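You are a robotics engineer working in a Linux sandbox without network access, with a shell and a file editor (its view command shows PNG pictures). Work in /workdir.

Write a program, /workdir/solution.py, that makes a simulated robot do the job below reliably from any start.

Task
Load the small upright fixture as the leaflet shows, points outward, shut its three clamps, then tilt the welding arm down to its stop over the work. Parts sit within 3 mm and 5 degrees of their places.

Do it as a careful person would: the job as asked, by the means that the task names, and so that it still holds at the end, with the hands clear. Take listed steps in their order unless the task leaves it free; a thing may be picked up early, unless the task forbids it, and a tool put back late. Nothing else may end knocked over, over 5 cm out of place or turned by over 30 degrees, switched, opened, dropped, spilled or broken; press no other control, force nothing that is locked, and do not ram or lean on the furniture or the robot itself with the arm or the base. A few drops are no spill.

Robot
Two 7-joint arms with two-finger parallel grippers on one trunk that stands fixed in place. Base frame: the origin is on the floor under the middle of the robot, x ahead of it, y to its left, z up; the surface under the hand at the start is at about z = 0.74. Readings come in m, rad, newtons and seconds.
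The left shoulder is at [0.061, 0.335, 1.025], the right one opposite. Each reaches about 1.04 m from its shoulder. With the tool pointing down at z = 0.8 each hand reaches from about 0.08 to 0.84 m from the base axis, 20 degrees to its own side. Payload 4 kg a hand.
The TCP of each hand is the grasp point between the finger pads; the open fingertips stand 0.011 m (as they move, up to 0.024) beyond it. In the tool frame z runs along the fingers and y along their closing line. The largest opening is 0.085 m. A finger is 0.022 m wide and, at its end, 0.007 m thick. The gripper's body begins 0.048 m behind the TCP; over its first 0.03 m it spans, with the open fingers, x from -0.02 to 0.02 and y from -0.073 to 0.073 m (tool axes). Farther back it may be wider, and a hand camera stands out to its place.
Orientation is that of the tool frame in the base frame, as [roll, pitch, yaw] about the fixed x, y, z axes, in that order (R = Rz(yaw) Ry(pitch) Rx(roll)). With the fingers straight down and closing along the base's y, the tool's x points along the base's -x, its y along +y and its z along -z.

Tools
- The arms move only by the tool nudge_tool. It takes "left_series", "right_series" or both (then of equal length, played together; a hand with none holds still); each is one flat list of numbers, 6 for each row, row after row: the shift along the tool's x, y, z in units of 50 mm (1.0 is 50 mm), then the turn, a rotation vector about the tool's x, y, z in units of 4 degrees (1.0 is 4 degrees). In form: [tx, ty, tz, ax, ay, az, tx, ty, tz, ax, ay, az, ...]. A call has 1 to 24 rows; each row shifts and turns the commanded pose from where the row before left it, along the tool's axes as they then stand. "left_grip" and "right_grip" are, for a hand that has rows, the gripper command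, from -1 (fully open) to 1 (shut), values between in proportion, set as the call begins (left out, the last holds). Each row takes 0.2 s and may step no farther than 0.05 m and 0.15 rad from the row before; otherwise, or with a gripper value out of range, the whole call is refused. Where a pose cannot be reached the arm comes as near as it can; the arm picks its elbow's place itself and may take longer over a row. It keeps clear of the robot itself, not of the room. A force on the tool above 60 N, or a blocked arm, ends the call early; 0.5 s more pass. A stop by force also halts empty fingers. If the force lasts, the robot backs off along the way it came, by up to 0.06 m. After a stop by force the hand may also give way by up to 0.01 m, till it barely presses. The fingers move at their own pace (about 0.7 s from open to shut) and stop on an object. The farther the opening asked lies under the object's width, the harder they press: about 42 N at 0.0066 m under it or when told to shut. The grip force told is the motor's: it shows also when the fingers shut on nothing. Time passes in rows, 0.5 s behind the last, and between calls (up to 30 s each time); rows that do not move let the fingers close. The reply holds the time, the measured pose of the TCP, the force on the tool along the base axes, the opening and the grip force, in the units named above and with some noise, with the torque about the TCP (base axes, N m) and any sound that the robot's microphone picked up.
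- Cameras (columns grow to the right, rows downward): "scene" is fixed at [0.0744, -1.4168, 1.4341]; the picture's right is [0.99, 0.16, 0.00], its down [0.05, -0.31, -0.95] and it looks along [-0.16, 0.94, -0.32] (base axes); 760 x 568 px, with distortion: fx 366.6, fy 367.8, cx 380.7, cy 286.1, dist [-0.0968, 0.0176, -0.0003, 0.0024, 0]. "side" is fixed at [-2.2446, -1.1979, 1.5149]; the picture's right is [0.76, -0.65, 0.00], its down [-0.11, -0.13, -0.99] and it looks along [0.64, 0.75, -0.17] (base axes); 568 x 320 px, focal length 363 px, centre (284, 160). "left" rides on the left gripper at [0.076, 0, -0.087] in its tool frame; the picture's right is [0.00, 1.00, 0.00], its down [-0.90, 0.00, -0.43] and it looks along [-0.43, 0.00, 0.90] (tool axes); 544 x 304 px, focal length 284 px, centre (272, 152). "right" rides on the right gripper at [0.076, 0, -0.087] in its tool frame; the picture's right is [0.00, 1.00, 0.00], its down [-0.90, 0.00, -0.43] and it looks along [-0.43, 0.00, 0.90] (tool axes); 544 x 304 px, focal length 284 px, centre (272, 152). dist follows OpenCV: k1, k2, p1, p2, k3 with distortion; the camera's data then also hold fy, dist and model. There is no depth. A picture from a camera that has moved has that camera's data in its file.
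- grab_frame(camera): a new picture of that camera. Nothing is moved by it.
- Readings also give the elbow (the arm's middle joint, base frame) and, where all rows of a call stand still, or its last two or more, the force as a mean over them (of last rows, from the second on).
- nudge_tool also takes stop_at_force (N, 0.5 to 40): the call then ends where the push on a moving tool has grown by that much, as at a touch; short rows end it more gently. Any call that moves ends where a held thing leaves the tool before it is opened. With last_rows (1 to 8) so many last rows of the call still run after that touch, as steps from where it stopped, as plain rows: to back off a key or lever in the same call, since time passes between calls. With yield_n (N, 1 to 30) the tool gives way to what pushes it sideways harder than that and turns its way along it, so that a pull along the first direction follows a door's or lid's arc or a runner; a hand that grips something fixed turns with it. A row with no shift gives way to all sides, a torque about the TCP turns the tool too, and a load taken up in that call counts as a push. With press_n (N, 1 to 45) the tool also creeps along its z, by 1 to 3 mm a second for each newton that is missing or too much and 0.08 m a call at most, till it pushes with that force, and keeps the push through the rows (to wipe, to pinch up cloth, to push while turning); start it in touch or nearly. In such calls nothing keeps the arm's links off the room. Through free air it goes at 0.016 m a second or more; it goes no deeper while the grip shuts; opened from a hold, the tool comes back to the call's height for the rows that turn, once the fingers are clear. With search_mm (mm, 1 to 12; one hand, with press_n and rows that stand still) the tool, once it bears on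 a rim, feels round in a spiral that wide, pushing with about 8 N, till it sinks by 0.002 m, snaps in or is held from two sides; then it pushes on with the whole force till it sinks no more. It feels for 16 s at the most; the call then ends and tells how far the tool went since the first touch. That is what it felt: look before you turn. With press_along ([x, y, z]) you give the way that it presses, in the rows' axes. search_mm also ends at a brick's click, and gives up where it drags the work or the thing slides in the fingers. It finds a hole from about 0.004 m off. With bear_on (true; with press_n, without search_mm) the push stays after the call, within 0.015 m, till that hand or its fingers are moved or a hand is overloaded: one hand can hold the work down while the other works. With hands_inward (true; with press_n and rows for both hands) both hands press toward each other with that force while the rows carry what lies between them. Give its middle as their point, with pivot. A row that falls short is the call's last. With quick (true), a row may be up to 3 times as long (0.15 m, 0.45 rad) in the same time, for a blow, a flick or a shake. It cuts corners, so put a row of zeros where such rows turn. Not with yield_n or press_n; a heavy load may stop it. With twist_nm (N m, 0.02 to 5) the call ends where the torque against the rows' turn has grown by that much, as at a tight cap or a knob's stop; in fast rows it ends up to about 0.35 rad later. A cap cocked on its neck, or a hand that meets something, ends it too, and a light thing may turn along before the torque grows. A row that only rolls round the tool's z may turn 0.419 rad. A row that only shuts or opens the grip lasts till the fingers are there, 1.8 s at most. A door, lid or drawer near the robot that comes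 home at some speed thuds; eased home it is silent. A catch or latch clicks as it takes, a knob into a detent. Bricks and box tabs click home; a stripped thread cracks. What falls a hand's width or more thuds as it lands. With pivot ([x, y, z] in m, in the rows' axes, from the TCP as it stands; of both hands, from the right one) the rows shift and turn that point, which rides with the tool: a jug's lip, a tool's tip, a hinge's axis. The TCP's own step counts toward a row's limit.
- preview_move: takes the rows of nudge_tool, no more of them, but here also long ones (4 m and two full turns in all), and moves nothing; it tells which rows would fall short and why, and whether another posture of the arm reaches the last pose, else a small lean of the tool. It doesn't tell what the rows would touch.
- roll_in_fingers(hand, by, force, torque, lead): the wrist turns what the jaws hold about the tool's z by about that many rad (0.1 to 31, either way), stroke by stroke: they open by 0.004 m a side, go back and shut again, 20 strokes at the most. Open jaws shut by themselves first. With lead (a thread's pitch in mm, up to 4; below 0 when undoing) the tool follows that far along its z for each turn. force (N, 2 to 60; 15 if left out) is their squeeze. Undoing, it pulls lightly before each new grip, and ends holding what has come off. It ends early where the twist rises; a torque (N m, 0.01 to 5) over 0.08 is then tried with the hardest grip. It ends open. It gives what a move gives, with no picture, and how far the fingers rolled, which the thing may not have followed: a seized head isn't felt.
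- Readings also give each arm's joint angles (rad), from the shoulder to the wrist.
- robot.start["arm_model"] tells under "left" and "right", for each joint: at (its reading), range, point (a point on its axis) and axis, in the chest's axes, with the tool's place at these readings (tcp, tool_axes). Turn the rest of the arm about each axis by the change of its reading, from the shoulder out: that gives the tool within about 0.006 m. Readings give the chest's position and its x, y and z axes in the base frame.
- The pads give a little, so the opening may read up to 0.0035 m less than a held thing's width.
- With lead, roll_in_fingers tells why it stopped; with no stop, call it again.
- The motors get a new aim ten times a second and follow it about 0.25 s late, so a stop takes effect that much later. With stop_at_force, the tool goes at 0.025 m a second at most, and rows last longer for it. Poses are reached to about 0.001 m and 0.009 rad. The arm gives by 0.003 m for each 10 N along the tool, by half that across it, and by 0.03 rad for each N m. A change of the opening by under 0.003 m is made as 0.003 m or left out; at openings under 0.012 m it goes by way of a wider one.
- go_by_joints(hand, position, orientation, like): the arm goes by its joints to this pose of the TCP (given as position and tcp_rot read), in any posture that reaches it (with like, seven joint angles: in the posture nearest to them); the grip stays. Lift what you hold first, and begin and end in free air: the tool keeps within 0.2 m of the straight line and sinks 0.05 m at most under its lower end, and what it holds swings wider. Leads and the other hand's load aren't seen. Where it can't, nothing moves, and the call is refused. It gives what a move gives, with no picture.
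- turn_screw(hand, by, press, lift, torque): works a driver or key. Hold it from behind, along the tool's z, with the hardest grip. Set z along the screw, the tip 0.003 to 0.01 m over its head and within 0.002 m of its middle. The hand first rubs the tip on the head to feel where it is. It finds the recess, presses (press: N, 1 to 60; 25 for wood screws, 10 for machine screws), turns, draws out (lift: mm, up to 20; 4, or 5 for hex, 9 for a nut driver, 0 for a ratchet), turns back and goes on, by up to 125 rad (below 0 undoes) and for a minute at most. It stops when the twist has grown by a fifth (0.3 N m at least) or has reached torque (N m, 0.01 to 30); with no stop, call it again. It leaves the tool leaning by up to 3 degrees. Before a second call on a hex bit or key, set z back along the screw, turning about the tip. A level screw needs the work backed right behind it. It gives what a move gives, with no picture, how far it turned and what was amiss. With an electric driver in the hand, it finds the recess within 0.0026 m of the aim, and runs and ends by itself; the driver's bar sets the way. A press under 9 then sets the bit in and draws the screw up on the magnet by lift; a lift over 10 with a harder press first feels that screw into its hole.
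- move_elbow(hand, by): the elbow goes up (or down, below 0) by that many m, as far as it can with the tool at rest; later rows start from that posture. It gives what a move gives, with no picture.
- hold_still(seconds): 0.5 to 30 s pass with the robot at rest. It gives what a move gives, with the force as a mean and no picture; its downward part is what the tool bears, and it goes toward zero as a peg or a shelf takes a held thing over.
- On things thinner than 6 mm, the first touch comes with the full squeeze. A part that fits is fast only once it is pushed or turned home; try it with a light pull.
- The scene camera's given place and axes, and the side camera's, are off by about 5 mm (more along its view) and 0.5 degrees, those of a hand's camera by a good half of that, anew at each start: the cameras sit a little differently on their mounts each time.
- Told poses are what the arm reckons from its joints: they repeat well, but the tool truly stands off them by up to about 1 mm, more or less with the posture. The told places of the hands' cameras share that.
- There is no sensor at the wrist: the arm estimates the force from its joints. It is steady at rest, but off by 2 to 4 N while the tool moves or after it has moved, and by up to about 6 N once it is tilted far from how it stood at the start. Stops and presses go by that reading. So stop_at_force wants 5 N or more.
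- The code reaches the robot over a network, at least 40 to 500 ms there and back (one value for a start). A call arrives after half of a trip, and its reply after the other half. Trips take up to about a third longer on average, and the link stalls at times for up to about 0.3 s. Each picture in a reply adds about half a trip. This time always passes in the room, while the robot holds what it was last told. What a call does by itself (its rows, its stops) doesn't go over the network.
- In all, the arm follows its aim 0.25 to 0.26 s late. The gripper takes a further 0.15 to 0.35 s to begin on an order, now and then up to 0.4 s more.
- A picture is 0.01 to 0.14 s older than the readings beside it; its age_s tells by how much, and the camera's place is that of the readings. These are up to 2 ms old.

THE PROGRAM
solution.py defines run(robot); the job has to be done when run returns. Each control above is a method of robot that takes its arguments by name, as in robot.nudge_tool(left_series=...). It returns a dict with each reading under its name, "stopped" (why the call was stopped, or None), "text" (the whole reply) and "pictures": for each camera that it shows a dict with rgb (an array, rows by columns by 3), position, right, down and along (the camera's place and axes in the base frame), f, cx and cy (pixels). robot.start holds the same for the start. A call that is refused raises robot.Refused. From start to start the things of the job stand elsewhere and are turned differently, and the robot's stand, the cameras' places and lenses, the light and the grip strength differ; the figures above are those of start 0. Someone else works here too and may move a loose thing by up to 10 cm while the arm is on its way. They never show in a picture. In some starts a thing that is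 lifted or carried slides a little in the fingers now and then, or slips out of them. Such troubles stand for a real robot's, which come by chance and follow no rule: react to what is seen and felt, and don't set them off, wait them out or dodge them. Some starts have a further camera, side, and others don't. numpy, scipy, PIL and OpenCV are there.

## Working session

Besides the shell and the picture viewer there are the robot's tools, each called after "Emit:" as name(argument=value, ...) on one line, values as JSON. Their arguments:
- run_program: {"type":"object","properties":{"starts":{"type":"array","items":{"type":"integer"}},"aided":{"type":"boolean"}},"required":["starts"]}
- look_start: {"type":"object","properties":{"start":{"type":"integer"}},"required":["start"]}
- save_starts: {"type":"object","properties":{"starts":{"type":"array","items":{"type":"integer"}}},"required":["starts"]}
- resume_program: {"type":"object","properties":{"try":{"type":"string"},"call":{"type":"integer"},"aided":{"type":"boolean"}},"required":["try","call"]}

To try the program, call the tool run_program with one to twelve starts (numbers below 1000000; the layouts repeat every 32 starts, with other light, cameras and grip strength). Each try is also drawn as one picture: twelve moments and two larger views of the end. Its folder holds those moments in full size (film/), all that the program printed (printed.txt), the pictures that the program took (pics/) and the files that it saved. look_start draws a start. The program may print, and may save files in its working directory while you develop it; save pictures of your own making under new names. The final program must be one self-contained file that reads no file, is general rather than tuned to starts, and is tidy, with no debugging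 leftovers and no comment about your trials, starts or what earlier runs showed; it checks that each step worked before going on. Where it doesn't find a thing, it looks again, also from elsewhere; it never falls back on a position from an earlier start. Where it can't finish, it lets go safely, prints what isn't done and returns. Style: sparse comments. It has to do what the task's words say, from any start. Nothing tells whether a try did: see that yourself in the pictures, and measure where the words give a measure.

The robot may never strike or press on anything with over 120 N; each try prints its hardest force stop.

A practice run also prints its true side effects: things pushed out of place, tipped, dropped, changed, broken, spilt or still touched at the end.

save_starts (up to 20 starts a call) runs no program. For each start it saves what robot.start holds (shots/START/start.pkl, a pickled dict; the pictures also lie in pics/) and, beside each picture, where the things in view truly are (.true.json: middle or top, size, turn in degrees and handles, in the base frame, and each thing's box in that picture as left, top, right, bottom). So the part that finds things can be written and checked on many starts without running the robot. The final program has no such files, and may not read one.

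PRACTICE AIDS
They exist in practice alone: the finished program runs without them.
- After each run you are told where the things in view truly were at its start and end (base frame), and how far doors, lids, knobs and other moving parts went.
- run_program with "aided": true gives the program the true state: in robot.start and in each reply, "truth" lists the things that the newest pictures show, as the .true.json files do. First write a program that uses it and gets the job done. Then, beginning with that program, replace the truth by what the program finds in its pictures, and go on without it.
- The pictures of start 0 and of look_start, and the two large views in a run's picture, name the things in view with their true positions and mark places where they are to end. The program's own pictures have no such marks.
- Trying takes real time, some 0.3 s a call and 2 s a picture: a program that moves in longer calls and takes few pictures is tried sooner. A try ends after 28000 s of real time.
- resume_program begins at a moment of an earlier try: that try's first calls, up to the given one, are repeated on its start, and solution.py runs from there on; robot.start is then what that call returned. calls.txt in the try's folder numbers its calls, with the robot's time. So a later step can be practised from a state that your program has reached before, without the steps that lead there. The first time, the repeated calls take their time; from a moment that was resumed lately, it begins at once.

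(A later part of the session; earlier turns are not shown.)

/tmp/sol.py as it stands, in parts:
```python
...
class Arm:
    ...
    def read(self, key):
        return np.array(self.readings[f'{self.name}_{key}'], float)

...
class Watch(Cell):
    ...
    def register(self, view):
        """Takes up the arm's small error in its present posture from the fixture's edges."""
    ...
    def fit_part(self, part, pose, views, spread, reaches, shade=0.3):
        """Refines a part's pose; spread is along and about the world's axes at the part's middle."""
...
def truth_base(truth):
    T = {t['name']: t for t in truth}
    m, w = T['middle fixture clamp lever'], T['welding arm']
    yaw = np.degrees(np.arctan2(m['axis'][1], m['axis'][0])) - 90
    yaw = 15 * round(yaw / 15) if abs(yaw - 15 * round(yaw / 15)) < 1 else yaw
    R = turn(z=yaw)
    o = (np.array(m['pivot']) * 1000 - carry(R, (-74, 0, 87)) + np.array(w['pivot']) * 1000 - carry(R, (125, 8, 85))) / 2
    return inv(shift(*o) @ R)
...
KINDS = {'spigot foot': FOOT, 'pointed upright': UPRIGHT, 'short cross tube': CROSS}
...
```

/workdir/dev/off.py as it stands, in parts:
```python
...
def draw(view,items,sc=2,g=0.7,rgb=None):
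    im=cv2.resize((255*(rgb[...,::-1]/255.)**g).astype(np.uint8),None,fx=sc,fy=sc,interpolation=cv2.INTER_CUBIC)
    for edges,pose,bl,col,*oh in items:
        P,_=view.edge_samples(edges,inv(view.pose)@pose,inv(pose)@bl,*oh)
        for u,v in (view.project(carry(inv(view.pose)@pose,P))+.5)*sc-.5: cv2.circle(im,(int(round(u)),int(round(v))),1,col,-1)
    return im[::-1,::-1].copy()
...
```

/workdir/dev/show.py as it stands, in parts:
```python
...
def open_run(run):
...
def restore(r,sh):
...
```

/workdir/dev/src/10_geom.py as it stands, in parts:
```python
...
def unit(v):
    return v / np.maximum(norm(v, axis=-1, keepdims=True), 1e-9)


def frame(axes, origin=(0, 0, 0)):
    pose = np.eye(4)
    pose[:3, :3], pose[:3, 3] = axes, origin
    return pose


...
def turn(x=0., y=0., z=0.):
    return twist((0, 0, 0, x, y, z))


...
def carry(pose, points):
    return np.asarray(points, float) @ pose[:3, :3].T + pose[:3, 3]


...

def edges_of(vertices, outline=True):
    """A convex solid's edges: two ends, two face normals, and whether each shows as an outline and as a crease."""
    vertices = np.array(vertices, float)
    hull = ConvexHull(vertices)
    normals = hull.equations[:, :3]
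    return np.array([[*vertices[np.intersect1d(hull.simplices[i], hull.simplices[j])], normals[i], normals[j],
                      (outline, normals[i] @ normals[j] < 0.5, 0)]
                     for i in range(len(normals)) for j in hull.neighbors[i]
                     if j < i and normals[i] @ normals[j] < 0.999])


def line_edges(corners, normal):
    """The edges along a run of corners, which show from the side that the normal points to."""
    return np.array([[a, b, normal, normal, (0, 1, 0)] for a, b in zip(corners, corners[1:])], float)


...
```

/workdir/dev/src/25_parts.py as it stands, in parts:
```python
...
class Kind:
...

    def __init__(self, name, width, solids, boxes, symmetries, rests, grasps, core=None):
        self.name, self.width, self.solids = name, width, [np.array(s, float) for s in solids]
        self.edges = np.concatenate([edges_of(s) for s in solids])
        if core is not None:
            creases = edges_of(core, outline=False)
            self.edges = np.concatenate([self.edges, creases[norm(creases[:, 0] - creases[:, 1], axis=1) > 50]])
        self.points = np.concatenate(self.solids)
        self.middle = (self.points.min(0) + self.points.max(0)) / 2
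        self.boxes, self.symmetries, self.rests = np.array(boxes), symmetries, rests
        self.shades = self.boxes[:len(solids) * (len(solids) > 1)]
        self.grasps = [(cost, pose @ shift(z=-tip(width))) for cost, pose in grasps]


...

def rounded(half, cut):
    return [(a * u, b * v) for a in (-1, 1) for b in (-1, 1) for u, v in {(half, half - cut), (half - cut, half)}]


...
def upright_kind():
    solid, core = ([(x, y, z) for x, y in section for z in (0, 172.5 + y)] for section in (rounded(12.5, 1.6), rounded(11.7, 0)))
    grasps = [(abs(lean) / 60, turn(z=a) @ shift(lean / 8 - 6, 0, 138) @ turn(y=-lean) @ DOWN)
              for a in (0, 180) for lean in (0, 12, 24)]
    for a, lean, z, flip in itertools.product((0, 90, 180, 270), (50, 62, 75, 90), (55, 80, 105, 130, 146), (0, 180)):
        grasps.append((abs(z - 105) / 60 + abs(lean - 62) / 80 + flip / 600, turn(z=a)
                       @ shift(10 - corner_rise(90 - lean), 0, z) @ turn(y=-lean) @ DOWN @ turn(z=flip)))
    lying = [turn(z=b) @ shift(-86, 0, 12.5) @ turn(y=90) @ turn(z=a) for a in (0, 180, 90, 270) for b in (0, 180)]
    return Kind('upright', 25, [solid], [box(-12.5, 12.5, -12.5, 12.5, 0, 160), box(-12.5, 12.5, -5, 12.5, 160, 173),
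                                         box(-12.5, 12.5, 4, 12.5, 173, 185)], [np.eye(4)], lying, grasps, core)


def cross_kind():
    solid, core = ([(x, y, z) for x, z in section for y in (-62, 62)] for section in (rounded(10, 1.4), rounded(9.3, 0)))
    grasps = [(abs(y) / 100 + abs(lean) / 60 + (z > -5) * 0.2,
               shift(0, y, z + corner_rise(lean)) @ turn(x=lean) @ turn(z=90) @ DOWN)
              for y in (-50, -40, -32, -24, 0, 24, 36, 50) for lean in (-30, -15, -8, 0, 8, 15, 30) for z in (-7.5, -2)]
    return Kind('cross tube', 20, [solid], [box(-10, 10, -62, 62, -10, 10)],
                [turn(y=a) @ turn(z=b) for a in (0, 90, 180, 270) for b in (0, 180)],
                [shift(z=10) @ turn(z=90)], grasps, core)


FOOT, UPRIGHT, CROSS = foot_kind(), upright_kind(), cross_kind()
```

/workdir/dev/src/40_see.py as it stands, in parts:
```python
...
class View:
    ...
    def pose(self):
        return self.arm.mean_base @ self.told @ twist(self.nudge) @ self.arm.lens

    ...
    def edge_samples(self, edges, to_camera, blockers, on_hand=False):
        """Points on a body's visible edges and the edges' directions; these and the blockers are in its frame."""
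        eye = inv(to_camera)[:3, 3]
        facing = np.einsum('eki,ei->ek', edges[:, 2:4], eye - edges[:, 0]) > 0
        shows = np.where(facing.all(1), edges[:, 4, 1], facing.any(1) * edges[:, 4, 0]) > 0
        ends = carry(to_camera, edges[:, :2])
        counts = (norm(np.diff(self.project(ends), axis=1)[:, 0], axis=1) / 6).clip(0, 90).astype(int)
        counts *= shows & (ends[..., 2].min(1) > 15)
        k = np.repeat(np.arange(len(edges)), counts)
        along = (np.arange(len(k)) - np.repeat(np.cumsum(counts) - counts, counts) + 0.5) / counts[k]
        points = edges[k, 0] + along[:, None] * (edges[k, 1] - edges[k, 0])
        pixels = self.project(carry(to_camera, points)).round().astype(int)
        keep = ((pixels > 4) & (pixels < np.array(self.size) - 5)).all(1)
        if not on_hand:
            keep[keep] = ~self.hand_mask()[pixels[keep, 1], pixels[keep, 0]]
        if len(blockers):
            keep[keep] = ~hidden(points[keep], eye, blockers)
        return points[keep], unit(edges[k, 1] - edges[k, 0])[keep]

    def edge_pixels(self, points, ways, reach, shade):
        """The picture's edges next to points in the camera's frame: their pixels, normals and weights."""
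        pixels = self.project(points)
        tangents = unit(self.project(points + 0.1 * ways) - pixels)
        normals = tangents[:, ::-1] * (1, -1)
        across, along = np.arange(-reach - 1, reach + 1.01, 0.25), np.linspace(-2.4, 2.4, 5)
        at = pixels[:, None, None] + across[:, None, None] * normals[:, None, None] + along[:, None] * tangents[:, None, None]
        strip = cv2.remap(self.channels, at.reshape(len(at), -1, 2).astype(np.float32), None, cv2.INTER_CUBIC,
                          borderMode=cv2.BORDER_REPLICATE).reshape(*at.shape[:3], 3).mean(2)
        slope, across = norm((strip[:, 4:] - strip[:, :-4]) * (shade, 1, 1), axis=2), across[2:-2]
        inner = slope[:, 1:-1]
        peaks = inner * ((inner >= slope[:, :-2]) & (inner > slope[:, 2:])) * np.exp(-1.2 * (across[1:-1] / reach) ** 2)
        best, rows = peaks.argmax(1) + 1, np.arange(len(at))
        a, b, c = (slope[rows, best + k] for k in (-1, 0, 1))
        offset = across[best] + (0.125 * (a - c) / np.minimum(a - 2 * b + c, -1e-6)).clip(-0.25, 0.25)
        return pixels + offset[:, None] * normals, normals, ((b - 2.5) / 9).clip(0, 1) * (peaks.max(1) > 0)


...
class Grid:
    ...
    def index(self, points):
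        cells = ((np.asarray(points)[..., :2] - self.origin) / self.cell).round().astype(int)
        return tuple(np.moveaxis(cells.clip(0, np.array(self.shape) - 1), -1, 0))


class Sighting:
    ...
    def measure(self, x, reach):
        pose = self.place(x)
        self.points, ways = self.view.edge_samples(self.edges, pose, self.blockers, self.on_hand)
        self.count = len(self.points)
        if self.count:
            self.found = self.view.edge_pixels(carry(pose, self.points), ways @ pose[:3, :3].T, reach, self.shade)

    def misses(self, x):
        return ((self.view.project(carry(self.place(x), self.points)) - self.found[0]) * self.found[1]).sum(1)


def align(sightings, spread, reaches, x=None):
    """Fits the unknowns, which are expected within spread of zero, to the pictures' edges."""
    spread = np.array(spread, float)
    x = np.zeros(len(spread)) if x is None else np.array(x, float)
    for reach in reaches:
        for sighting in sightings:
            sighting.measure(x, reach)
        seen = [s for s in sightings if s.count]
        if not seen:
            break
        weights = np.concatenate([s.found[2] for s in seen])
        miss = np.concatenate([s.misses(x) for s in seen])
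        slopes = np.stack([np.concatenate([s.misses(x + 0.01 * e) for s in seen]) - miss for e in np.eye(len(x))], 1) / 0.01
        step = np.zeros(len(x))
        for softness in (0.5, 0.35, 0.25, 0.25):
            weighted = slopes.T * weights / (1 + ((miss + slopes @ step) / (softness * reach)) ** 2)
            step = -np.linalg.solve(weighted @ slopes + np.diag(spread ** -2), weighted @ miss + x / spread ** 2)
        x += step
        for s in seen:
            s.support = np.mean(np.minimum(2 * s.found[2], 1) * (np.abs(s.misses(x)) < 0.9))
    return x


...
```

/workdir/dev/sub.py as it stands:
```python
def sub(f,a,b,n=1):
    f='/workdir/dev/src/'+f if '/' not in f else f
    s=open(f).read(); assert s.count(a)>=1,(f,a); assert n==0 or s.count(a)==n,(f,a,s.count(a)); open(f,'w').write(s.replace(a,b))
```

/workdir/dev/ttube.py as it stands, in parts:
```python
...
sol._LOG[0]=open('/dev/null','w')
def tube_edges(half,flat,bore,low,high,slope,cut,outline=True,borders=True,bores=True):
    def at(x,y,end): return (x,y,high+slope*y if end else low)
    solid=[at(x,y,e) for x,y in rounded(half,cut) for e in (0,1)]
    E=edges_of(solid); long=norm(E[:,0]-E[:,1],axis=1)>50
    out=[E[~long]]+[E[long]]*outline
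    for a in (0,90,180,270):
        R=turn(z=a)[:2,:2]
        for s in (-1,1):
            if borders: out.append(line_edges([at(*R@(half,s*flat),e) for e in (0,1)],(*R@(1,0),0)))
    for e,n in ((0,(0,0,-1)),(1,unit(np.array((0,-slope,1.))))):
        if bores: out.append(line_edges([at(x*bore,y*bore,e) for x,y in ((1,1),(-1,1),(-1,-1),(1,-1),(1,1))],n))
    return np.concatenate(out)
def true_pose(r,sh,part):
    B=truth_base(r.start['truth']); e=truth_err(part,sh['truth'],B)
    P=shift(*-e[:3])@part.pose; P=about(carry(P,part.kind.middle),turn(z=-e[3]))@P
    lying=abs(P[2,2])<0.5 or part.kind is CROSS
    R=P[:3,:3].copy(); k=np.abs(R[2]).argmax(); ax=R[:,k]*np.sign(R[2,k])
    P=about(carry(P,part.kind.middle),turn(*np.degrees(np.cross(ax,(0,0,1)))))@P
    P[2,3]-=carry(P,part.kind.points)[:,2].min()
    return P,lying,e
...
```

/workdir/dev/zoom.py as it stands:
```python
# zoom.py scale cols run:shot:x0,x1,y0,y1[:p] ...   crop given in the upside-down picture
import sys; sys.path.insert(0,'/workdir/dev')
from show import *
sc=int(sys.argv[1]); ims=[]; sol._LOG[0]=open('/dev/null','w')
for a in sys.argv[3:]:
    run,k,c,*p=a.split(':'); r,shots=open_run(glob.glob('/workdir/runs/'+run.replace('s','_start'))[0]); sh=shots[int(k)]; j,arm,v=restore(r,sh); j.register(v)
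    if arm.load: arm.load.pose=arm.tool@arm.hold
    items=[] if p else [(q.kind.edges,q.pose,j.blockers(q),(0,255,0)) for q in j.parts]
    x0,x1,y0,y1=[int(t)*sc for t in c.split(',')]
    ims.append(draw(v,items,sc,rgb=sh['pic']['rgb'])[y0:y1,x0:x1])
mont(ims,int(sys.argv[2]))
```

```bash
cd /workdir; python - <<'E'
import sys; sys.path.insert(0,'dev')
from sub import sub
sub('10_geom.py','''def edges_of(vertices, outline=True):
    """A convex solid's edges: two ends, two face normals, and whether each shows as an outline and as a crease."""''','''def edges_of(vertices):
    """A convex solid's edges: two ends, two face normals, and (shows as an outline, shows as a crease, slack)."""''')
sub('10_geom.py','(outline, normals[i]','(1, normals[i]')
sub('10_geom.py','''def line_edges(corners, normal):''','''def line_edges(corners, normal, slack=0.):''')
sub('10_geom.py','(0, 1, 0)] for a, b in zip(corners','(0, 1, slack)] for a, b in zip(corners')
sub('40_see.py',"""Points on a body's visible edges and the edges' directions; these and the blockers are in its frame.""","""Points on a body's visible edges, the edges' directions and slack; all, and the blockers, in its frame.""")
sub('40_see.py','''        return points[keep], unit(edges[k, 1] - edges[k, 0])[keep]

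    def edge_pixels(self, points, ways, reach, shade):
        """The picture's edges next to points in the camera's frame: their pixels, normals and weights."""''','''        return points[keep], unit(edges[k, 1] - edges[k, 0])[keep], edges[k, 4, 2][keep]

    def edge_pixels(self, points, ways, scale, reach, shade):
        """The picture's edges next to points in the camera's frame: their pixels, normals and weights."""''')
sub('40_see.py','normals = tangents[:, ::-1] * (1, -1)','normals = tangents[:, ::-1] * (1, -1) * scale[:, None]')
sub('40_see.py','return pixels + offset[:, None] * normals, normals, (','return pixels + offset[:, None] * normals, normals / scale[:, None] ** 2, (')
sub('40_see.py','''        self.points, ways = self.view.edge_samples(self.edges, pose, self.blockers, self.on_hand)
        self.count = len(self.points)
        if self.count:
            self.found = self.view.edge_pixels(carry(pose, self.points), ways @ pose[:3, :3].T, reach, self.shade)
''','''        self.points, ways, slack = self.view.edge_samples(self.edges, pose, self.blockers, self.on_hand)
        self.count, seen = len(self.points), carry(pose, self.points)
        self.scale = np.hypot(1, slack * self.view.focal / seen[:, 2])
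        if self.count:
            self.found = self.view.edge_pixels(seen, ways @ pose[:3, :3].T, self.scale, reach, self.shade)
''')
sub('40_see.py','s.support = np.mean(np.minimum(2 * s.found[2], 1) * (np.abs(s.misses(x)) < 0.9))','s.support = np.average(np.minimum(2 * s.found[2], 1) * (np.abs(s.misses(x)) < 0.9), weights=s.scale ** -2)')
s=open('dev/src/25_parts.py').read()
s=s.replace('''rests, grasps, core=None):''','''rests, grasps, edges=None):''').replace('''        self.edges = np.concatenate([edges_of(s) for s in solids])
        if core is not None:
            creases = edges_of(core, outline=False)
            self.edges = np.concatenate([self.edges, creases[norm(creases[:, 0] - creases[:, 1], axis=1) > 50]])
''','''        self.edges = np.concatenate([edges_of(s) for s in solids]) if edges is None else edges
''')
s=s.replace('''def rounded(half, cut):
    return [(a * u, b * v) for a in (-1, 1) for b in (-1, 1) for u, v in {(half, half - cut), (half - cut, half)}]
''','''def tube(half, bore, low, high, slope, placed=np.eye(4), flat=0.85, cut=0.81, slack=0.8, outline=True):
    """The corners and the edges of a square tube with rounded corners whose upper end is cut at a slope."""
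    def at(x, y, upper):
        return carry(placed, (x, y, high + slope * y if upper else low))

    sides = [turn(z=a)[:2, :2] for a in (0, 90, 180, 270, 0)]
    solid = [at(*side @ (half, y * half), upper) for side in sides[:4] for y in (-cut, cut) for upper in (0, 1)]
    edges = [edges_of(solid)]
    long = norm(edges[0][:, 0] - edges[0][:, 1], axis=1) > 50
    edges[0][:, 4, 2] = np.where(long, slack, 0.25)
    if not outline:  # DEV
        edges[0] = edges[0][~long]  # DEV
    for side, y in itertools.product(sides[:4], (-flat, flat) if flat else ()):
        border = [at(*side @ (half - 0.2, y * half), upper) for upper in (0, 1)]
        edges.append(line_edges(border, placed[:3, :2] @ side[:, 0], slack))
    for upper, normal in enumerate(((0, 0, -1), (0, -slope, 1))):
        edges.append(line_edges([at(*side @ (bore, bore), upper) for side in sides], placed[:3, :3] @ normal, 0.25))
    return solid, np.concatenate(edges)
''')
a=s.index("    solid, core = ([(x, y, z) for x, y in section"); b=s.index('\n',a)
s=s[:a]+"    solid, edges = tube(12.5, 9.3, 0, 171.3, 1)"+s[b:]
a=s.index("    solid, core = ([(x, y, z) for x, z in section"); b=s.index('\n',a)
s=s[:a]+"    solid, edges = tube(10, 7.5, -62, 62, 0, turn(x=90))"+s[b:]
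s=s.replace('grasps, core)','grasps, edges)')
open('dev/src/25_parts.py','w').write(s)
E
sed -i 's/P,_=view.edge_samples/P,_,_=view.edge_samples/' dev/off.py
python - <<'E'
s=open('/workdir/dev/ttube.py').read()
a=s.index('def tube_edges'); b=s.index('def true_pose'); s=s[:a]+s[b:]
a=s.index("    V=dict("); b=s.index('\n',a)
s=s[:a]+"    T=lambda **k: tube(12.5,9.3,0,171.3,1,**k)[1]; V=dict(outline=T(flat=0),both=T(),border=T(outline=False),both12=T(slack=1.2))"+s[b:]
open('/workdir/dev/ttube.py','w').write(s)
E
python dev/ttube.py; python -c "
import json
for t in json.load(open('/workdir/shots/0/pics/000_left.true.json'))['things']:
    if 'upright' in t['name'] or 'tube' in t['name']: print(t)"
```

```text
['outline', 'both', 'border', 'both12']
start12:18  insp L  0.0  0.6 -0.6 s0.1 0.70 |  0.1  0.6 -0.6 s0.0 0.75 |  0.1  0.5 -0.6 s0.0 0.80 |  0.1  0.6 -0.6 s0.0 0.77
start12:19  conf L  0.2  0.3 -0.2 s0.3 0.89 | -0.0  0.7  0.5 s0.2 0.70 | -0.2  1.1  0.7 s0.5 1.00 | -0.0  0.8  0.3 s0.2 0.79
start12:22  insp L  0.0  1.2 -0.4 s0.1 0.80 |  0.0  0.6 -0.3 s0.0 0.81 |  0.0  0.6 -0.3 s0.0 0.80 |  0.0  0.6 -0.3 s0.0 0.84
start12:23  conf L  0.1  0.4  0.1 s1.2 0.97 |  0.1  0.9  0.1 s1.2 0.70 | -0.1  1.3  0.0 s1.2 0.89 | -0.0  1.1  0.1 s1.2 0.79
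start12:27  insp S  0.6  0.1 -0.0 s0.0 0.97 |  0.6  0.1 -0.0 s0.0 0.94 |  0.7  0.1 -0.0 s0.0 0.95 |  0.6  0.1 -0.0 s0.0 0.98
start12:28  conf S -0.6  0.4 -0.0 s0.0 0.96 | -0.5  0.4 -0.0 s0.0 0.84 | -0.3  0.4  0.0 s0.0 0.83 | -0.4  0.4  0.0 s0.0 0.98
start12:33  insp L  0.0  0.8 -0.6 s0.1 0.73 |  0.1  0.6 -0.6 s0.0 0.75 |  0.1  0.5 -0.6 s0.0 0.78 |  0.1  0.6 -0.6 s0.0 0.76
start12:34  conf L  0.2  0.2 -0.1 s0.2 1.00 | -0.0  0.7  0.5 s0.2 0.70 | -0.1  1.1  0.5 s0.4 1.00 | -0.0  0.9  0.4 s0.2 0.77
start12:36  insp L  0.0  0.8 -0.1 s0.1 0.75 |  0.1  0.8 -0.1 s0.0 0.76 |  0.1  0.7 -0.1 s0.0 0.80 |  0.1  0.8 -0.1 s0.0 0.80
start12:37  conf L  0.2  0.3 -0.2 s0.3 0.96 | -0.0  0.8  0.3 s0.3 0.71 | -0.2  1.2  0.9 s0.4 1.00 | -0.0  0.9  0.2 s0.3 0.82
start12:41  insp S  0.7  0.7 -0.0 s0.0 0.96 |  0.7  0.6 -0.0 s0.0 0.82 |  0.7  0.7 -0.0 s0.0 0.82 |  0.7  0.6 -0.0 s0.0 0.89
start12:42  conf S  0.7  1.0 -0.1 s0.0 0.97 |  0.6  0.9 -0.0 s0.0 0.87 |  0.5  0.9  0.0 s0.0 0.86 |  0.6  0.9 -0.0 s0.0 0.98
start15:16  insp L  0.0  1.5  2.5 s0.5 0.57 |  0.1  0.1  1.2 s0.1 0.80 |  0.0  0.0  1.2 s0.0 0.87 |  0.0  0.1  1.2 s0.1 0.86
start15:17  conf L  0.1 -0.2  1.3 s0.0 0.94 |  0.2 -0.3  1.3 s0.1 0.89 |  0.0 -0.1  1.0 s0.9 0.64 |  0.1 -0.2  1.3 s0.0 0.93
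start15:19  insp L  0.0 -0.7  0.5 s0.1 0.63 |  0.1  0.5  0.6 s0.1 0.60 |  0.0  0.5  0.7 s0.1 0.57 |  0.0  0.5  0.7 s0.1 0.69
start15:20  conf L  0.2  0.4  1.6 s0.0 0.97 |  0.1  0.9  1.9 s0.0 0.83 | -0.1  1.2  2.1 s0.0 0.92 |  0.1  0.9  1.9 s0.0 0.93
start15:24  insp S  0.2  0.5 -0.0 s0.1 1.00 |  0.3  0.4 -0.0 s0.1 0.91 |  0.3  0.6 -0.0 s0.1 0.86 |  0.3  0.6 -0.0 s0.0 0.97
start15:25  conf S -1.2  0.5 -0.1 s0.0 0.96 | -1.0  0.4 -0.0 s0.0 0.91 | -0.9  0.3  0.0 s0.0 0.90 | -1.0  0.5 -0.0 s0.1 0.96
_start5:17  insp L  0.0 -0.2 -1.2 s0.0 0.88 |  0.0  0.1 -1.2 s0.0 0.75 | -0.0  0.6 -1.1 s0.0 0.84 |  0.0  0.1 -1.2 s0.0 0.82
_start5:18  conf L  0.1  0.1  0.2 s1.4 0.58 |  0.0  0.0  0.0 s1.2 0.74 | -0.1  0.5 -0.1 s1.4 1.00 | -0.0  0.1 -0.1 s1.4 0.84
_start5:22  insp S -0.0 -0.5 -0.0 s0.0 0.92 |  0.0 -0.4 -0.0 s0.0 0.91 |  0.1 -0.4 -0.0 s0.0 0.92 |  0.0 -0.4 -0.0 s0.0 0.94
_start5:23  conf S  0.0 -0.5 -0.1 s0.0 0.86 |  0.0 -0.3 -0.1 s0.0 0.86 |  0.1 -0.1 -0.1 s0.0 0.87 |  0.0 -0.3 -0.1 s0.0 0.94
_start5:29  insp L  0.0 -0.4 -0.1 s0.1 0.67 |  0.1 -1.2 -0.1 s0.0 0.83 |  0.0 -1.2 -0.1 s0.0 0.94 |  0.0 -1.1 -0.0 s0.0 0.80
_start5:30  conf L  0.1 -0.4  0.6 s0.5 0.99 |  0.0  0.2  0.1 s1.0 0.75 | -0.1  0.7  0.0 s1.2 0.99 |  0.0  0.2  0.1 s1.0 0.96
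_start5:34  insp S -0.6  0.7 -0.0 s0.1 1.00 | -0.5  0.7  0.0 s0.1 0.84 | -0.4  0.6  0.0 s0.1 0.81 | -0.5  0.7  0.0 s0.1 0.93
_start5:35  conf S -0.1  0.7 -0.1 s0.0 0.92 | -0.0  0.7 -0.0 s0.0 0.83 |  0.2  0.8  0.0 s0.0 0.87 |  0.1  0.7 -0.0 s0.0 0.93
{'name': 'pointed upright', 'centre': [0.374, 0.133, 0.752], 'size': [0.025, 0.025, 0.185], 'yaw': -88.0, 'tilt': 90, 'foot_top_z': [0.74, 0.765], 'box': [282, 0, 299, 83]}
{'name': 'pointed upright', 'centre': [0.381, 0.19, 0.752], 'size': [0.025, 0.025, 0.185], 'yaw': -92.0, 'tilt': 90, 'foot_top_z': [0.74, 0.765], 'box': [314, 0, 340, 88]}
{'name': 'short cross tube', 'centre': [0.31, -0.179, 0.75], 'size': [0.124, 0.02, 0.02], 'yaw': -90.0, 'tilt': 0, 'foot_top_z': [0.74, 0.76]}
```

```bash
cd /workdir; python - <<'E'
import sys; sys.path.insert(0,'dev')
from sub import sub
sub('25_parts.py','placed=np.eye(4), flat=0.85, cut=0.81, slack=0.8, outline=True):','placed=np.eye(4)):')
sub('25_parts.py','''for y in (-cut, cut) for upper in (0, 1)]
    edges = [edges_of(solid)]
    long = norm(edges[0][:, 0] - edges[0][:, 1], axis=1) > 50
    edges[0][:, 4, 2] = np.where(long, slack, 0.25)
    if not outline:  # DEV
        edges[0] = edges[0][~long]  # DEV
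    for side, y in itertools.product(sides[:4], (-flat, flat) if flat else ()):''','''for y in (-0.81, 0.81) for upper in (0, 1)]
    edges = [edges_of(solid)]
    edges[0][:, 4, 2] = np.where(norm(edges[0][:, 0] - edges[0][:, 1], axis=1) > 50, 1.2, 0.25)
    for side, y in itertools.product(sides[:4], (-0.85, 0.85)):''')
sub('25_parts.py','side[:, 0], slack))','side[:, 0], 1.2))')
E
cat > dev/ttube3.py <<'E'
from ttube import *
C=[]
for run in ('runs/010_start15','runs/010_start5','runs/010_start12','runs/010_start3'):
    r,shots=open_run('/workdir/'+run)
    for k,sh in enumerate(shots[:50]):
        j,arm,v=restore(r,sh); part=[p for p in j.parts if p.kind is CROSS]
        if not part or arm.load is part[0]: continue
        q=carry(inv(v.pose),part[0].middle)
        if q[2]<330 and abs(q[0]/q[2])<0.8 and abs(q[1]/q[2])<0.45: j.register(v); C.append((j,v,part[0]))
print(len(C))
def ends(E): return E[norm(E[:,0]-E[:,1],axis=1)<50]
for bore in (6.6,6.9,7.2,7.5,7.8,8.1):
    row=[]
    for L in (61.5,62,62.5):
        CROSS.edges=ends(tube(10,bore,-L,L,0,turn(x=90))[1]); S=[j.fit_part(p,p.pose,[v],(2,2,0.3,0.3,0.3,2),(3,2,1.5),0.6)[1:] for j,v,p in C]
        row.append(round(sum(a*b for a,b in S)/sum(b for a,b in S),3))
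    print(bore,row)
E
cd dev; python ttube3.py
```

```text
32
6.6 [0.858, 0.898, 0.806]
6.9 [0.901, 0.932, 0.835]
7.2 [0.916, 0.942, 0.838]
7.5 [0.933, 0.952, 0.851]
7.8 [0.95, 0.959, 0.858]
8.1 [0.925, 0.938, 0.846]
```

```bash
cd /workdir; sed -i 's/tube(10, 7.5, /tube(10, 7.7, /' dev/src/25_parts.py; grep -E "^   shot" runs/010_start15/log.txt | sed -n '45,62p' | sed 's/   shot //' | tr '\n' ';';  python dev/zoom.py 2 8 010s15:46:200,345,0,304 010s15:47:200,345,0,304 010s15:48:200,345,0,304 010s15:49:200,345,0,304 010s5:19:200,345,0,304 010s5:20:200,345,0,304 010s15:21:200,345,0,304 010s15:22:200,345,0,304
```

```text
44 inspect cross tube;45 confirm cross tube;46 hold cross tube;47 hold cross tube;48 hold cross tube;49 settle cross tube;50 before left clamp;51 after left clamp;52 before right clamp;53 after right clamp;54 before middle clamp;55 after middle clamp;56 before welding arm;57 after welding arm;
```

View /tmp/a.png

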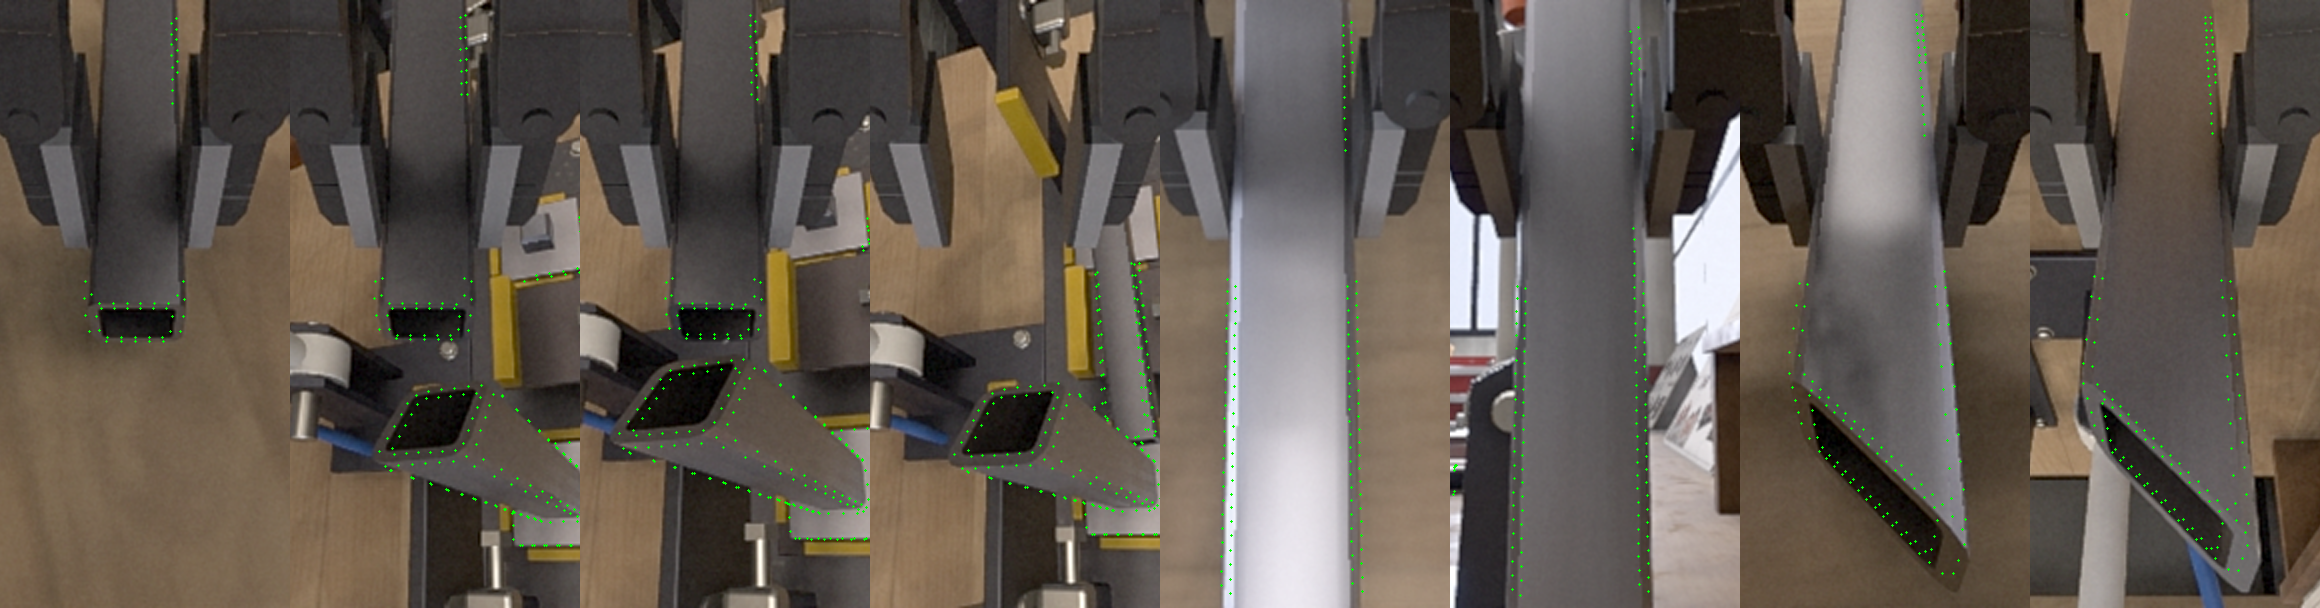

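```bash
cd /workdir/runs/010_start5; sed -n '80,92p' calls.txt | cut -c1-330; grep -n -A12 "^   #82 " log.txt | cut -c1-150; grep -n -B2 "refused" log.txt | tail -8 | cut -c1-170; cat printed.txt | tail -5 | cut -c1-250
```

```text
80 195.2 s go_by_joints
81 197.7 s go_by_joints
82 200.0 s go_by_joints
83 207.3 s go_by_joints
84 209.8 s go_by_joints
85 212.1 s go_by_joints
86 214.5 s go_by_joints
87 217.6 s nudge_tool
88 218.9 s hold_still
89 219.1 s grab_frame
90 222.1 s nudge_tool
91 223.3 s hold_still
92 223.5 s grab_frame
137:   #82 t=200 cpu=10 go_by {'hand': 'right'} -> [ 51.2 212.4 505.5] [ 65.6  40.3 -58.7] w=18.5 F=[ 1.5 -1.6 -3.8]  LOAD [ 0.1  0.1 -0.2 -0.2 49. ] 
138-SETBACK go_by_joints was refused: it found no way there; nothing moved
139-PUT left foot right left foot 4.68 [ 0.  75.2 29.8] [0. 0. 0.]
140-SETBACK go_by_joints was refused: it found no way there; nothing moved
141-PUT left foot right left foot 4.68 [ 0.  75.2 29.8] [0. 0. 0.]
142-SETBACK go_by_joints was refused: it found no way there; nothing moved
143-PUT left foot right left foot 4.68 [ 0.  75.2 29.8] [0. 0. 0.]
144-SETBACK go_by_joints was refused: it found no way there; nothing moved
145-PUT left foot right left foot 4.68 [ 0.  75.2 29.8] [0. 0. 0.]
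146-SETBACK go_by_joints was refused: it found no way there; nothing moved
147-PUT left foot right left foot 4.68 [ 0.  75.2 29.8] [0. 0. 0.]
148-   #83 t=207 cpu=14 go_by {'hand': 'right'} -> [ -2.7 325.9 501.5] [  -7.7   73.7 -123.9] w=18.5 F=[ 1.1 -0.9 -2.4]  LOAD [ 0.1 -0.3 -0.1  0.1 34.
149-   #84 t=210 cpu=14 go_by {'hand': 'right'} -> [-48.2 414.1 528. ] [-80.3  38.5 171.6] w=18.5 F=[ 1.8  0.2 -2.4]  LOAD [ 2.4 -1.1  0.7 -3.  59. ] 
219-   #126 t=291 cpu=19 go_by {'hand': 'right'} -> [-67.3 233.  729.9] [ 13.9 -60.3   7.5] w=24.7 F=[ 1.5 -1.9 -5.1]  LOAD [ 3.4  1.  -2.5  1.2 15. ] 
220:SETBACK go_by_joints was refused: it found no way there; nothing moved
--
222-   #127 t=296 cpu=20 go_by {'hand': 'right'} -> [ 65.4 218.2 910.9] [ 128.1  -78.9 -103.3] w=24.7 F=[ 2.3 -2.  -3. ]  LOAD [ 3.5  0.9 -0.4 -4.4 24. ] 
223-   #128 t=299 cpu=20 go_by {'hand': 'right'} -> [  79.9  182.2 1044. ] [-165.4  -54.6 -161.6] w=24.7 F=[ 2.  -2.8 -3.2]  LOAD [  2.4   1.7   0.9 172.3  50. ] 
224:SETBACK go_by_joints was refused: it found no way there; nothing moved
225-PUT right upright right None 6.06 [ 156. -124.    0.] [ 0.  0. 90.]
226:SETBACK go_by_joints was refused: it found no way there; nothing moved
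    reply = self.call('go_by_joints', hand=self.name, position=(pose[:3, 3] / 1000).tolist(), like=q.tolist(),
                      orientation=Rotation.from_matrix(pose[:3, :3]).as_euler('xyz').tolist())
  File "solution.py", line 491, in call
    raise Setback(f'{control} was refused: {refusal}')
<run_path>.Setback: go_by_joints was refused: it found no way there; nothing moved
```

```bash
cd /workdir; cat > dev/tend.py <<'E'
import sys; sys.path.insert(0,'/workdir/dev')
from show import *
r,shots=open_run(sys.argv[1]); B=truth_base(r.start['truth'])
for k in map(int,sys.argv[2:]):
    print(k,shots[k]['tag'])
    for t in shots[k]['truth']:
        if t['name'] in KINDS: print('    ',t['name'][:12],carry(B,np.array(t['centre'])*1000).round(1),t['yaw'],t['tilt'])
        elif 'now' in t: print('    ',t['name'],t['now'],t.get('range'))
E
python dev/tend.py runs/010_start15 49 55 57; sed -n '/shot 47 /,/shot 51 /p' runs/010_start15/log.txt | cut -c1-200 | grep -v hold_
```

```text
49 settle cross tube
     spigot foot [  0. -75.  41.] 90.0 0
     pointed upri [-13. 216.  12.] -79.0 90
     spigot foot [ 0. 76. 41.] -90.0 0
     pointed upri [  0.  76. 128.] -90.0 0
     short cross  [-9.  1. 80.] 93.0 0
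     left fixture clamp plunger 0.0121 None
     middle fixture clamp lever 98.0 None
     left fixture clamp lever 98.0 None
     welding arm 0.0 None
     middle fixture clamp plunger 0.0121 None
     right fixture clamp plunger 0.0121 None
     right fixture clamp lever 98.0 None
55 after middle clamp
     spigot foot [  0. -75.  41.] 90.0 0
     pointed upri [-13. 216.  12.] -79.0 90
     spigot foot [ 0. 76. 41.] -90.0 0
     pointed upri [  0.  75. 129.] -90.0 0
     short cross  [-3.  1. 80.] 90.0 0
     middle fixture clamp lever -0.0 None
     right fixture clamp plunger 0.0 None
     middle fixture clamp plunger 0.0 None
     right fixture clamp lever -0.0 None
     left fixture clamp plunger 0.0 None
     welding arm 0.0 None
     left fixture clamp lever -0.0 None
57 after welding arm
     spigot foot [  0. -75.  41.] 90.0 0
     pointed upri [-13. 216.  12.] -79.0 90
     spigot foot [ 0. 76. 41.] -90.0 0
     pointed upri [  0.  75. 129.] -90.0 0
     short cross  [-3.  1. 80.] 90.0 0
     middle fixture clamp lever -0.0 None
     left fixture clamp plunger 0.0 None
     right fixture clamp plunger 0.0 None
     welding arm 49.8 None
     middle fixture clamp plunger 0.0 None
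     left fixture clamp lever -0.0 None
     right fixture clamp lever -0.0 None
   shot 47 hold cross tube
register [ 0.   -0.31  0.08  0.04  0.07  0.01] 338 0.9
hold [-0.1   0.24  0.37  0.63  0.02 -0.05] 21 [0.91, 0.61, 0.5, 0.47, 0.44, 0.46, 0.34]
     ERR [ 0.9 -1.2 -1.6 -1.4 22. ]
   #291 t=536 cpu=41 nudge {'left_series': 5, 'stop_at_force': 10} -> [-20.   34.1 237.1] [ 21.8   1.1 -89.2] w=20.0 F=[1.2 1.3 0.8]  LOAD [ 1.  -1.6 -1.4 -0.8 22. ] 
   #293 grab left
   shot 48 hold cross tube
register [-0.08 -0.44  0.19  0.03  0.07 -0.01] 317 0.9
hold [ 0.05  0.22  0.55  0.7  -0.    0.03] 21 [0.83, 0.62, 0.29, 0.44, 0.6, 0.5, 0.42]
     ERR [ 0.7 -1.2 -1.4 -1.1 22. ]
   #294 t=538 cpu=41 nudge {'left_series': 1, 'stop_at_force': 10} -> [-19.8  33.8 239.1] [ 21.8   1.6 -89.1] w=20.0 F=[ 1.4  1.  -0.5]  LOAD [-0.1 -2.  -1.2 -1.  22. ] 
   #295 t=538 cpu=41 nudge {'left_series': 1, 'stop_at_force': 7} -> [-21.1  33.5 234.4] [ 22.3   1.7 -89.2] w=20.0 F=[ 1.   1.1 -0.2]  LOAD [ 0.8 -2.2 -0.9 -1.1 23. ] 
   #296 t=539 cpu=41 nudge {'left_series': 2, 'stop_at_force': 7} -> [-20.   33.9 230.3] [ 21.7   1.7 -88.7] w=20.0 F=[0.4 0.9 0.1]  LOAD [-0.1 -1.7 -1.1 -1.5 22. ] 
   #297 t=545 cpu=41 nudge {'left_series': 24, 'stop_at_force': 7} -> [-20.8  34.  136.9] [ 21.7   1.7 -89.2] w=20.0 F=[-0.4  0.2 -0.2]  LOAD [-0.1 -1.7 -1.5 -1.1 22. ] 
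   #298 t=546 cpu=41 nudge {'left_series': 5, 'stop_at_force': 7} -> [-21.4  33.9 117.3] [ 21.7   1.7 -89.2] w=20.0 F=[-0.3 -0.4 -0.7]  LOAD [ 0.3 -1.8 -1.1 -1.1 22. ] 
   #299 t=548 cpu=41 nudge {'left_series': 4, 'stop_at_force': 7} -> [-20.8  33.9 110.2] [ 22.2   1.7 -89.3] w=20.0 F=[-0.8 -0.8 -0.2]  LOAD [ 0.  -0.8 -1.1 -1.2 22. ] 
   #300 t=549 cpu=41 nudge {'left_series': 5, 'stop_at_force': 7} -> [-20.2  33.6 105.6] [ 22.2   1.2 -89.1] w=20.0 F=[-1.1  1.1  4.6]  LOAD [ 0.7 -1.3 -1.4 -1.  22. ] 
   #301 t=551 cpu=41 nudge {'left_series': 5, 'stop_at_force': 7} -> [-19.9  33.5 104. ] [ 21.9   1.3 -88.7] w=20.0 F=[-0.6 -0.6  1.6] stopped in row 5 (left hand): the force on the tool changed by as
lowered to -0.79
   #302 t=553 cpu=41 nudge {'left_series': 5, 'left_grip': 0.388235294117647} -> [-19.9  33.5 104. ] [ 21.5   1.9 -89.2] w=26.0 F=[-0.8  0.2  0.8]   
   #303 t=558 cpu=41 nudge {'left_series': 24, 'stop_at_force': 12} -> [-19.5  31.8 220.5] [ 21.5   2.2 -89.2] w=26.0 F=[ 0.1  0.2 -0.7]   
   #304 t=561 cpu=41 nudge {'left_series': 8, 'stop_at_force': 12} -> [-19.3  31.5 258.2] [ 21.    2.3 -89.3] w=26.0 F=[ 0.6 -0.2  0. ]   
   #306 grab left
   shot 49 settle cross tube
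register [ 0.07 -0.49  0.27  0.03  0.04 -0.03] 352 0.93
refit cross tube [ 0.32  0.63 -0.05 -0.19  0.15  2.61] 0.8 43 [-8.   0.4 79. ] [-0.2  0.2  2.6] ERR [ 1.  -0.6 -1.  -0.4  0. ]
   #307 t=564 cpu=42 nudge {'left_series': 4} -> [-18.8 -45.5 255.1] [ 20.5   2.8 -89.2] w=26.0 F=[0.6 0.8 1. ]   
   #308 t=567 cpu=42 go_by {'hand': 'left'} -> [-105.5 -175.3  440.3] [  6.2 -50.  -84.9] w=26.0 F=[ 0.4 -1.4  0.8]   
   #309 t=570 cpu=42 go_by {'hand': 'left'} -> [-76.  -95.5 657.8] [-75.  -68.8  11.6] w=26.0 F=[-0.3 -0.5  1.4]   
   #310 t=572 cpu=42 go_by {'hand': 'left'} -> [-33.4 121.  639.2] [-77.7 -41.1  44. ] w=26.0 F=[0.1 0.9 2. ]   
   #311 t=575 cpu=42 go_by {'hand': 'left'} -> [-141.8  321.4  434.8] [-42.5 -21.1  41.2] w=26.0 F=[0.8 0.6 0.5]   
   #312 t=577 cpu=42 go_by {'hand': 'left'} -> [-105.8  198.5  373.2] [-20.8 -29.3  21.1] w=26.0 F=[-1.   0.8  1.5]   
   #313 t=579 cpu=42 go_by {'hand': 'left'} -> [-70.1 107.5 227.5] [  0.2 -23.8  -0.2] w=26.0 F=[ 0.3 -0.   1. ]   
   #314 t=580 cpu=42 nudge {'left_series': 2} -> [-60.5 107.3 204.5] [  0.1 -23.8  -0.1] w=26.0 F=[ 1.1  0.1 -0.3]   
   #316 grab left
   shot 50 before left clamp
register [-0.45 -0.61  0.1   0.02  0.12 -0.01] 556 0.84
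   #317 t=584 cpu=43 nudge {'left_series': 5, 'left_grip': 1.0} -> [-61.2 106.6 204.5] [  0.2 -23.7  -0.1] w=0.0 F=[ 1.1 -0.1 -0.3]   
   #318 t=587 cpu=43 nudge {'left_series': 10, 'stop_at_force': 10} -> [-41.4 107.5 164.2] [  0.2 -23.7  -0.1] w=0.0 F=[ 0.3 -0.   0.5]   
   #319 t=592 cpu=43 nudge {'left_series': 24, 'stop_at_force': 25} -> [-63.7 153.2 164.2] [ 16.2 -17.6 -44.4] w=0.0 F=[1.2 0.2 0.2]   
   #320 t=595 cpu=43 nudge {'left_series': 12, 'stop_at_force': 25} -> [-54.3 178.2 164.1] [ 21.5 -10.6 -65.3] w=0.0 F=[-0.  -0.6  0.3]   
   #321 t=599 cpu=43 nudge {'left_series': 15, 'stop_at_force': 10} -> [-40.8 191.1 164. ] [ 23.8  -3.2 -83.5] w=0.0 F=[ 0.3 -0.1  0.6] stopped in row 15 (left hand): the force on the tool changed by 
   #322 t=603 cpu=43 nudge {'left_series': 17} -> [-76.4 169.5 205.1] [ 20.3 -12.9 -58.4] w=0.0 F=[ 0.8  1.4 -0.5]   
   #323 t=604 cpu=43 nudge {'left_series': 4} -> [-93.  231.4 264.4] [ 21.1 -19.  -60.5] w=0.0 F=[0.  0.4 0.8]   
   #324 t=607 cpu=43 nudge {'left_series': 5, 'left_grip': -1.0} -> [-93.  231.2 264.7] [ 21.1 -19.  -60.5] w=85.2 F=[0.2 0.2 0.8]   
   #326 grab left
   shot 51 after left clamp
```

```bash
cd /workdir; python -c "
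import cv2; im=cv2.imread('runs/010_start15/film.png'); print(im.shape); h=im.shape[0]; cv2.imwrite('/tmp/a.png',im[int(h*0.52):])"; ls runs/010_start15/film; grep -o '"name": "[^"]*"' shots/0/pics/000_scene.true.json | sort | uniq -c; python -c "
import json; d=json.load(open('/workdir/shots/0/pics/000_scene.true.json')); print([k for k in d]); print({k:v for k,v in d.items() if k!='things'})"
```

```text
(1000, 1280, 3)
00_0s.png
01_32s.png
02_61s.png
03_98s.png
04_131s.png
05_170s.png
06_223s.png
07_282s.png
08_357s.png
09_494s.png
10_608s.png
11_752s.png
      1 "name": "clamp bridge"
      1 "name": "leaflet"
      1 "name": "left fixture clamp lever"
      1 "name": "left fixture clamp plunger"
      1 "name": "middle fixture clamp lever"
      1 "name": "middle fixture clamp plunger"
      2 "name": "pointed upright"
      1 "name": "right fixture clamp lever"
      1 "name": "right fixture clamp plunger"
      1 "name": "short cross tube"
      2 "name": "spigot foot"
      1 "name": "star nut"
      1 "name": "welding arm"
['time_s', 'things']
{'time_s': 0.0}
```

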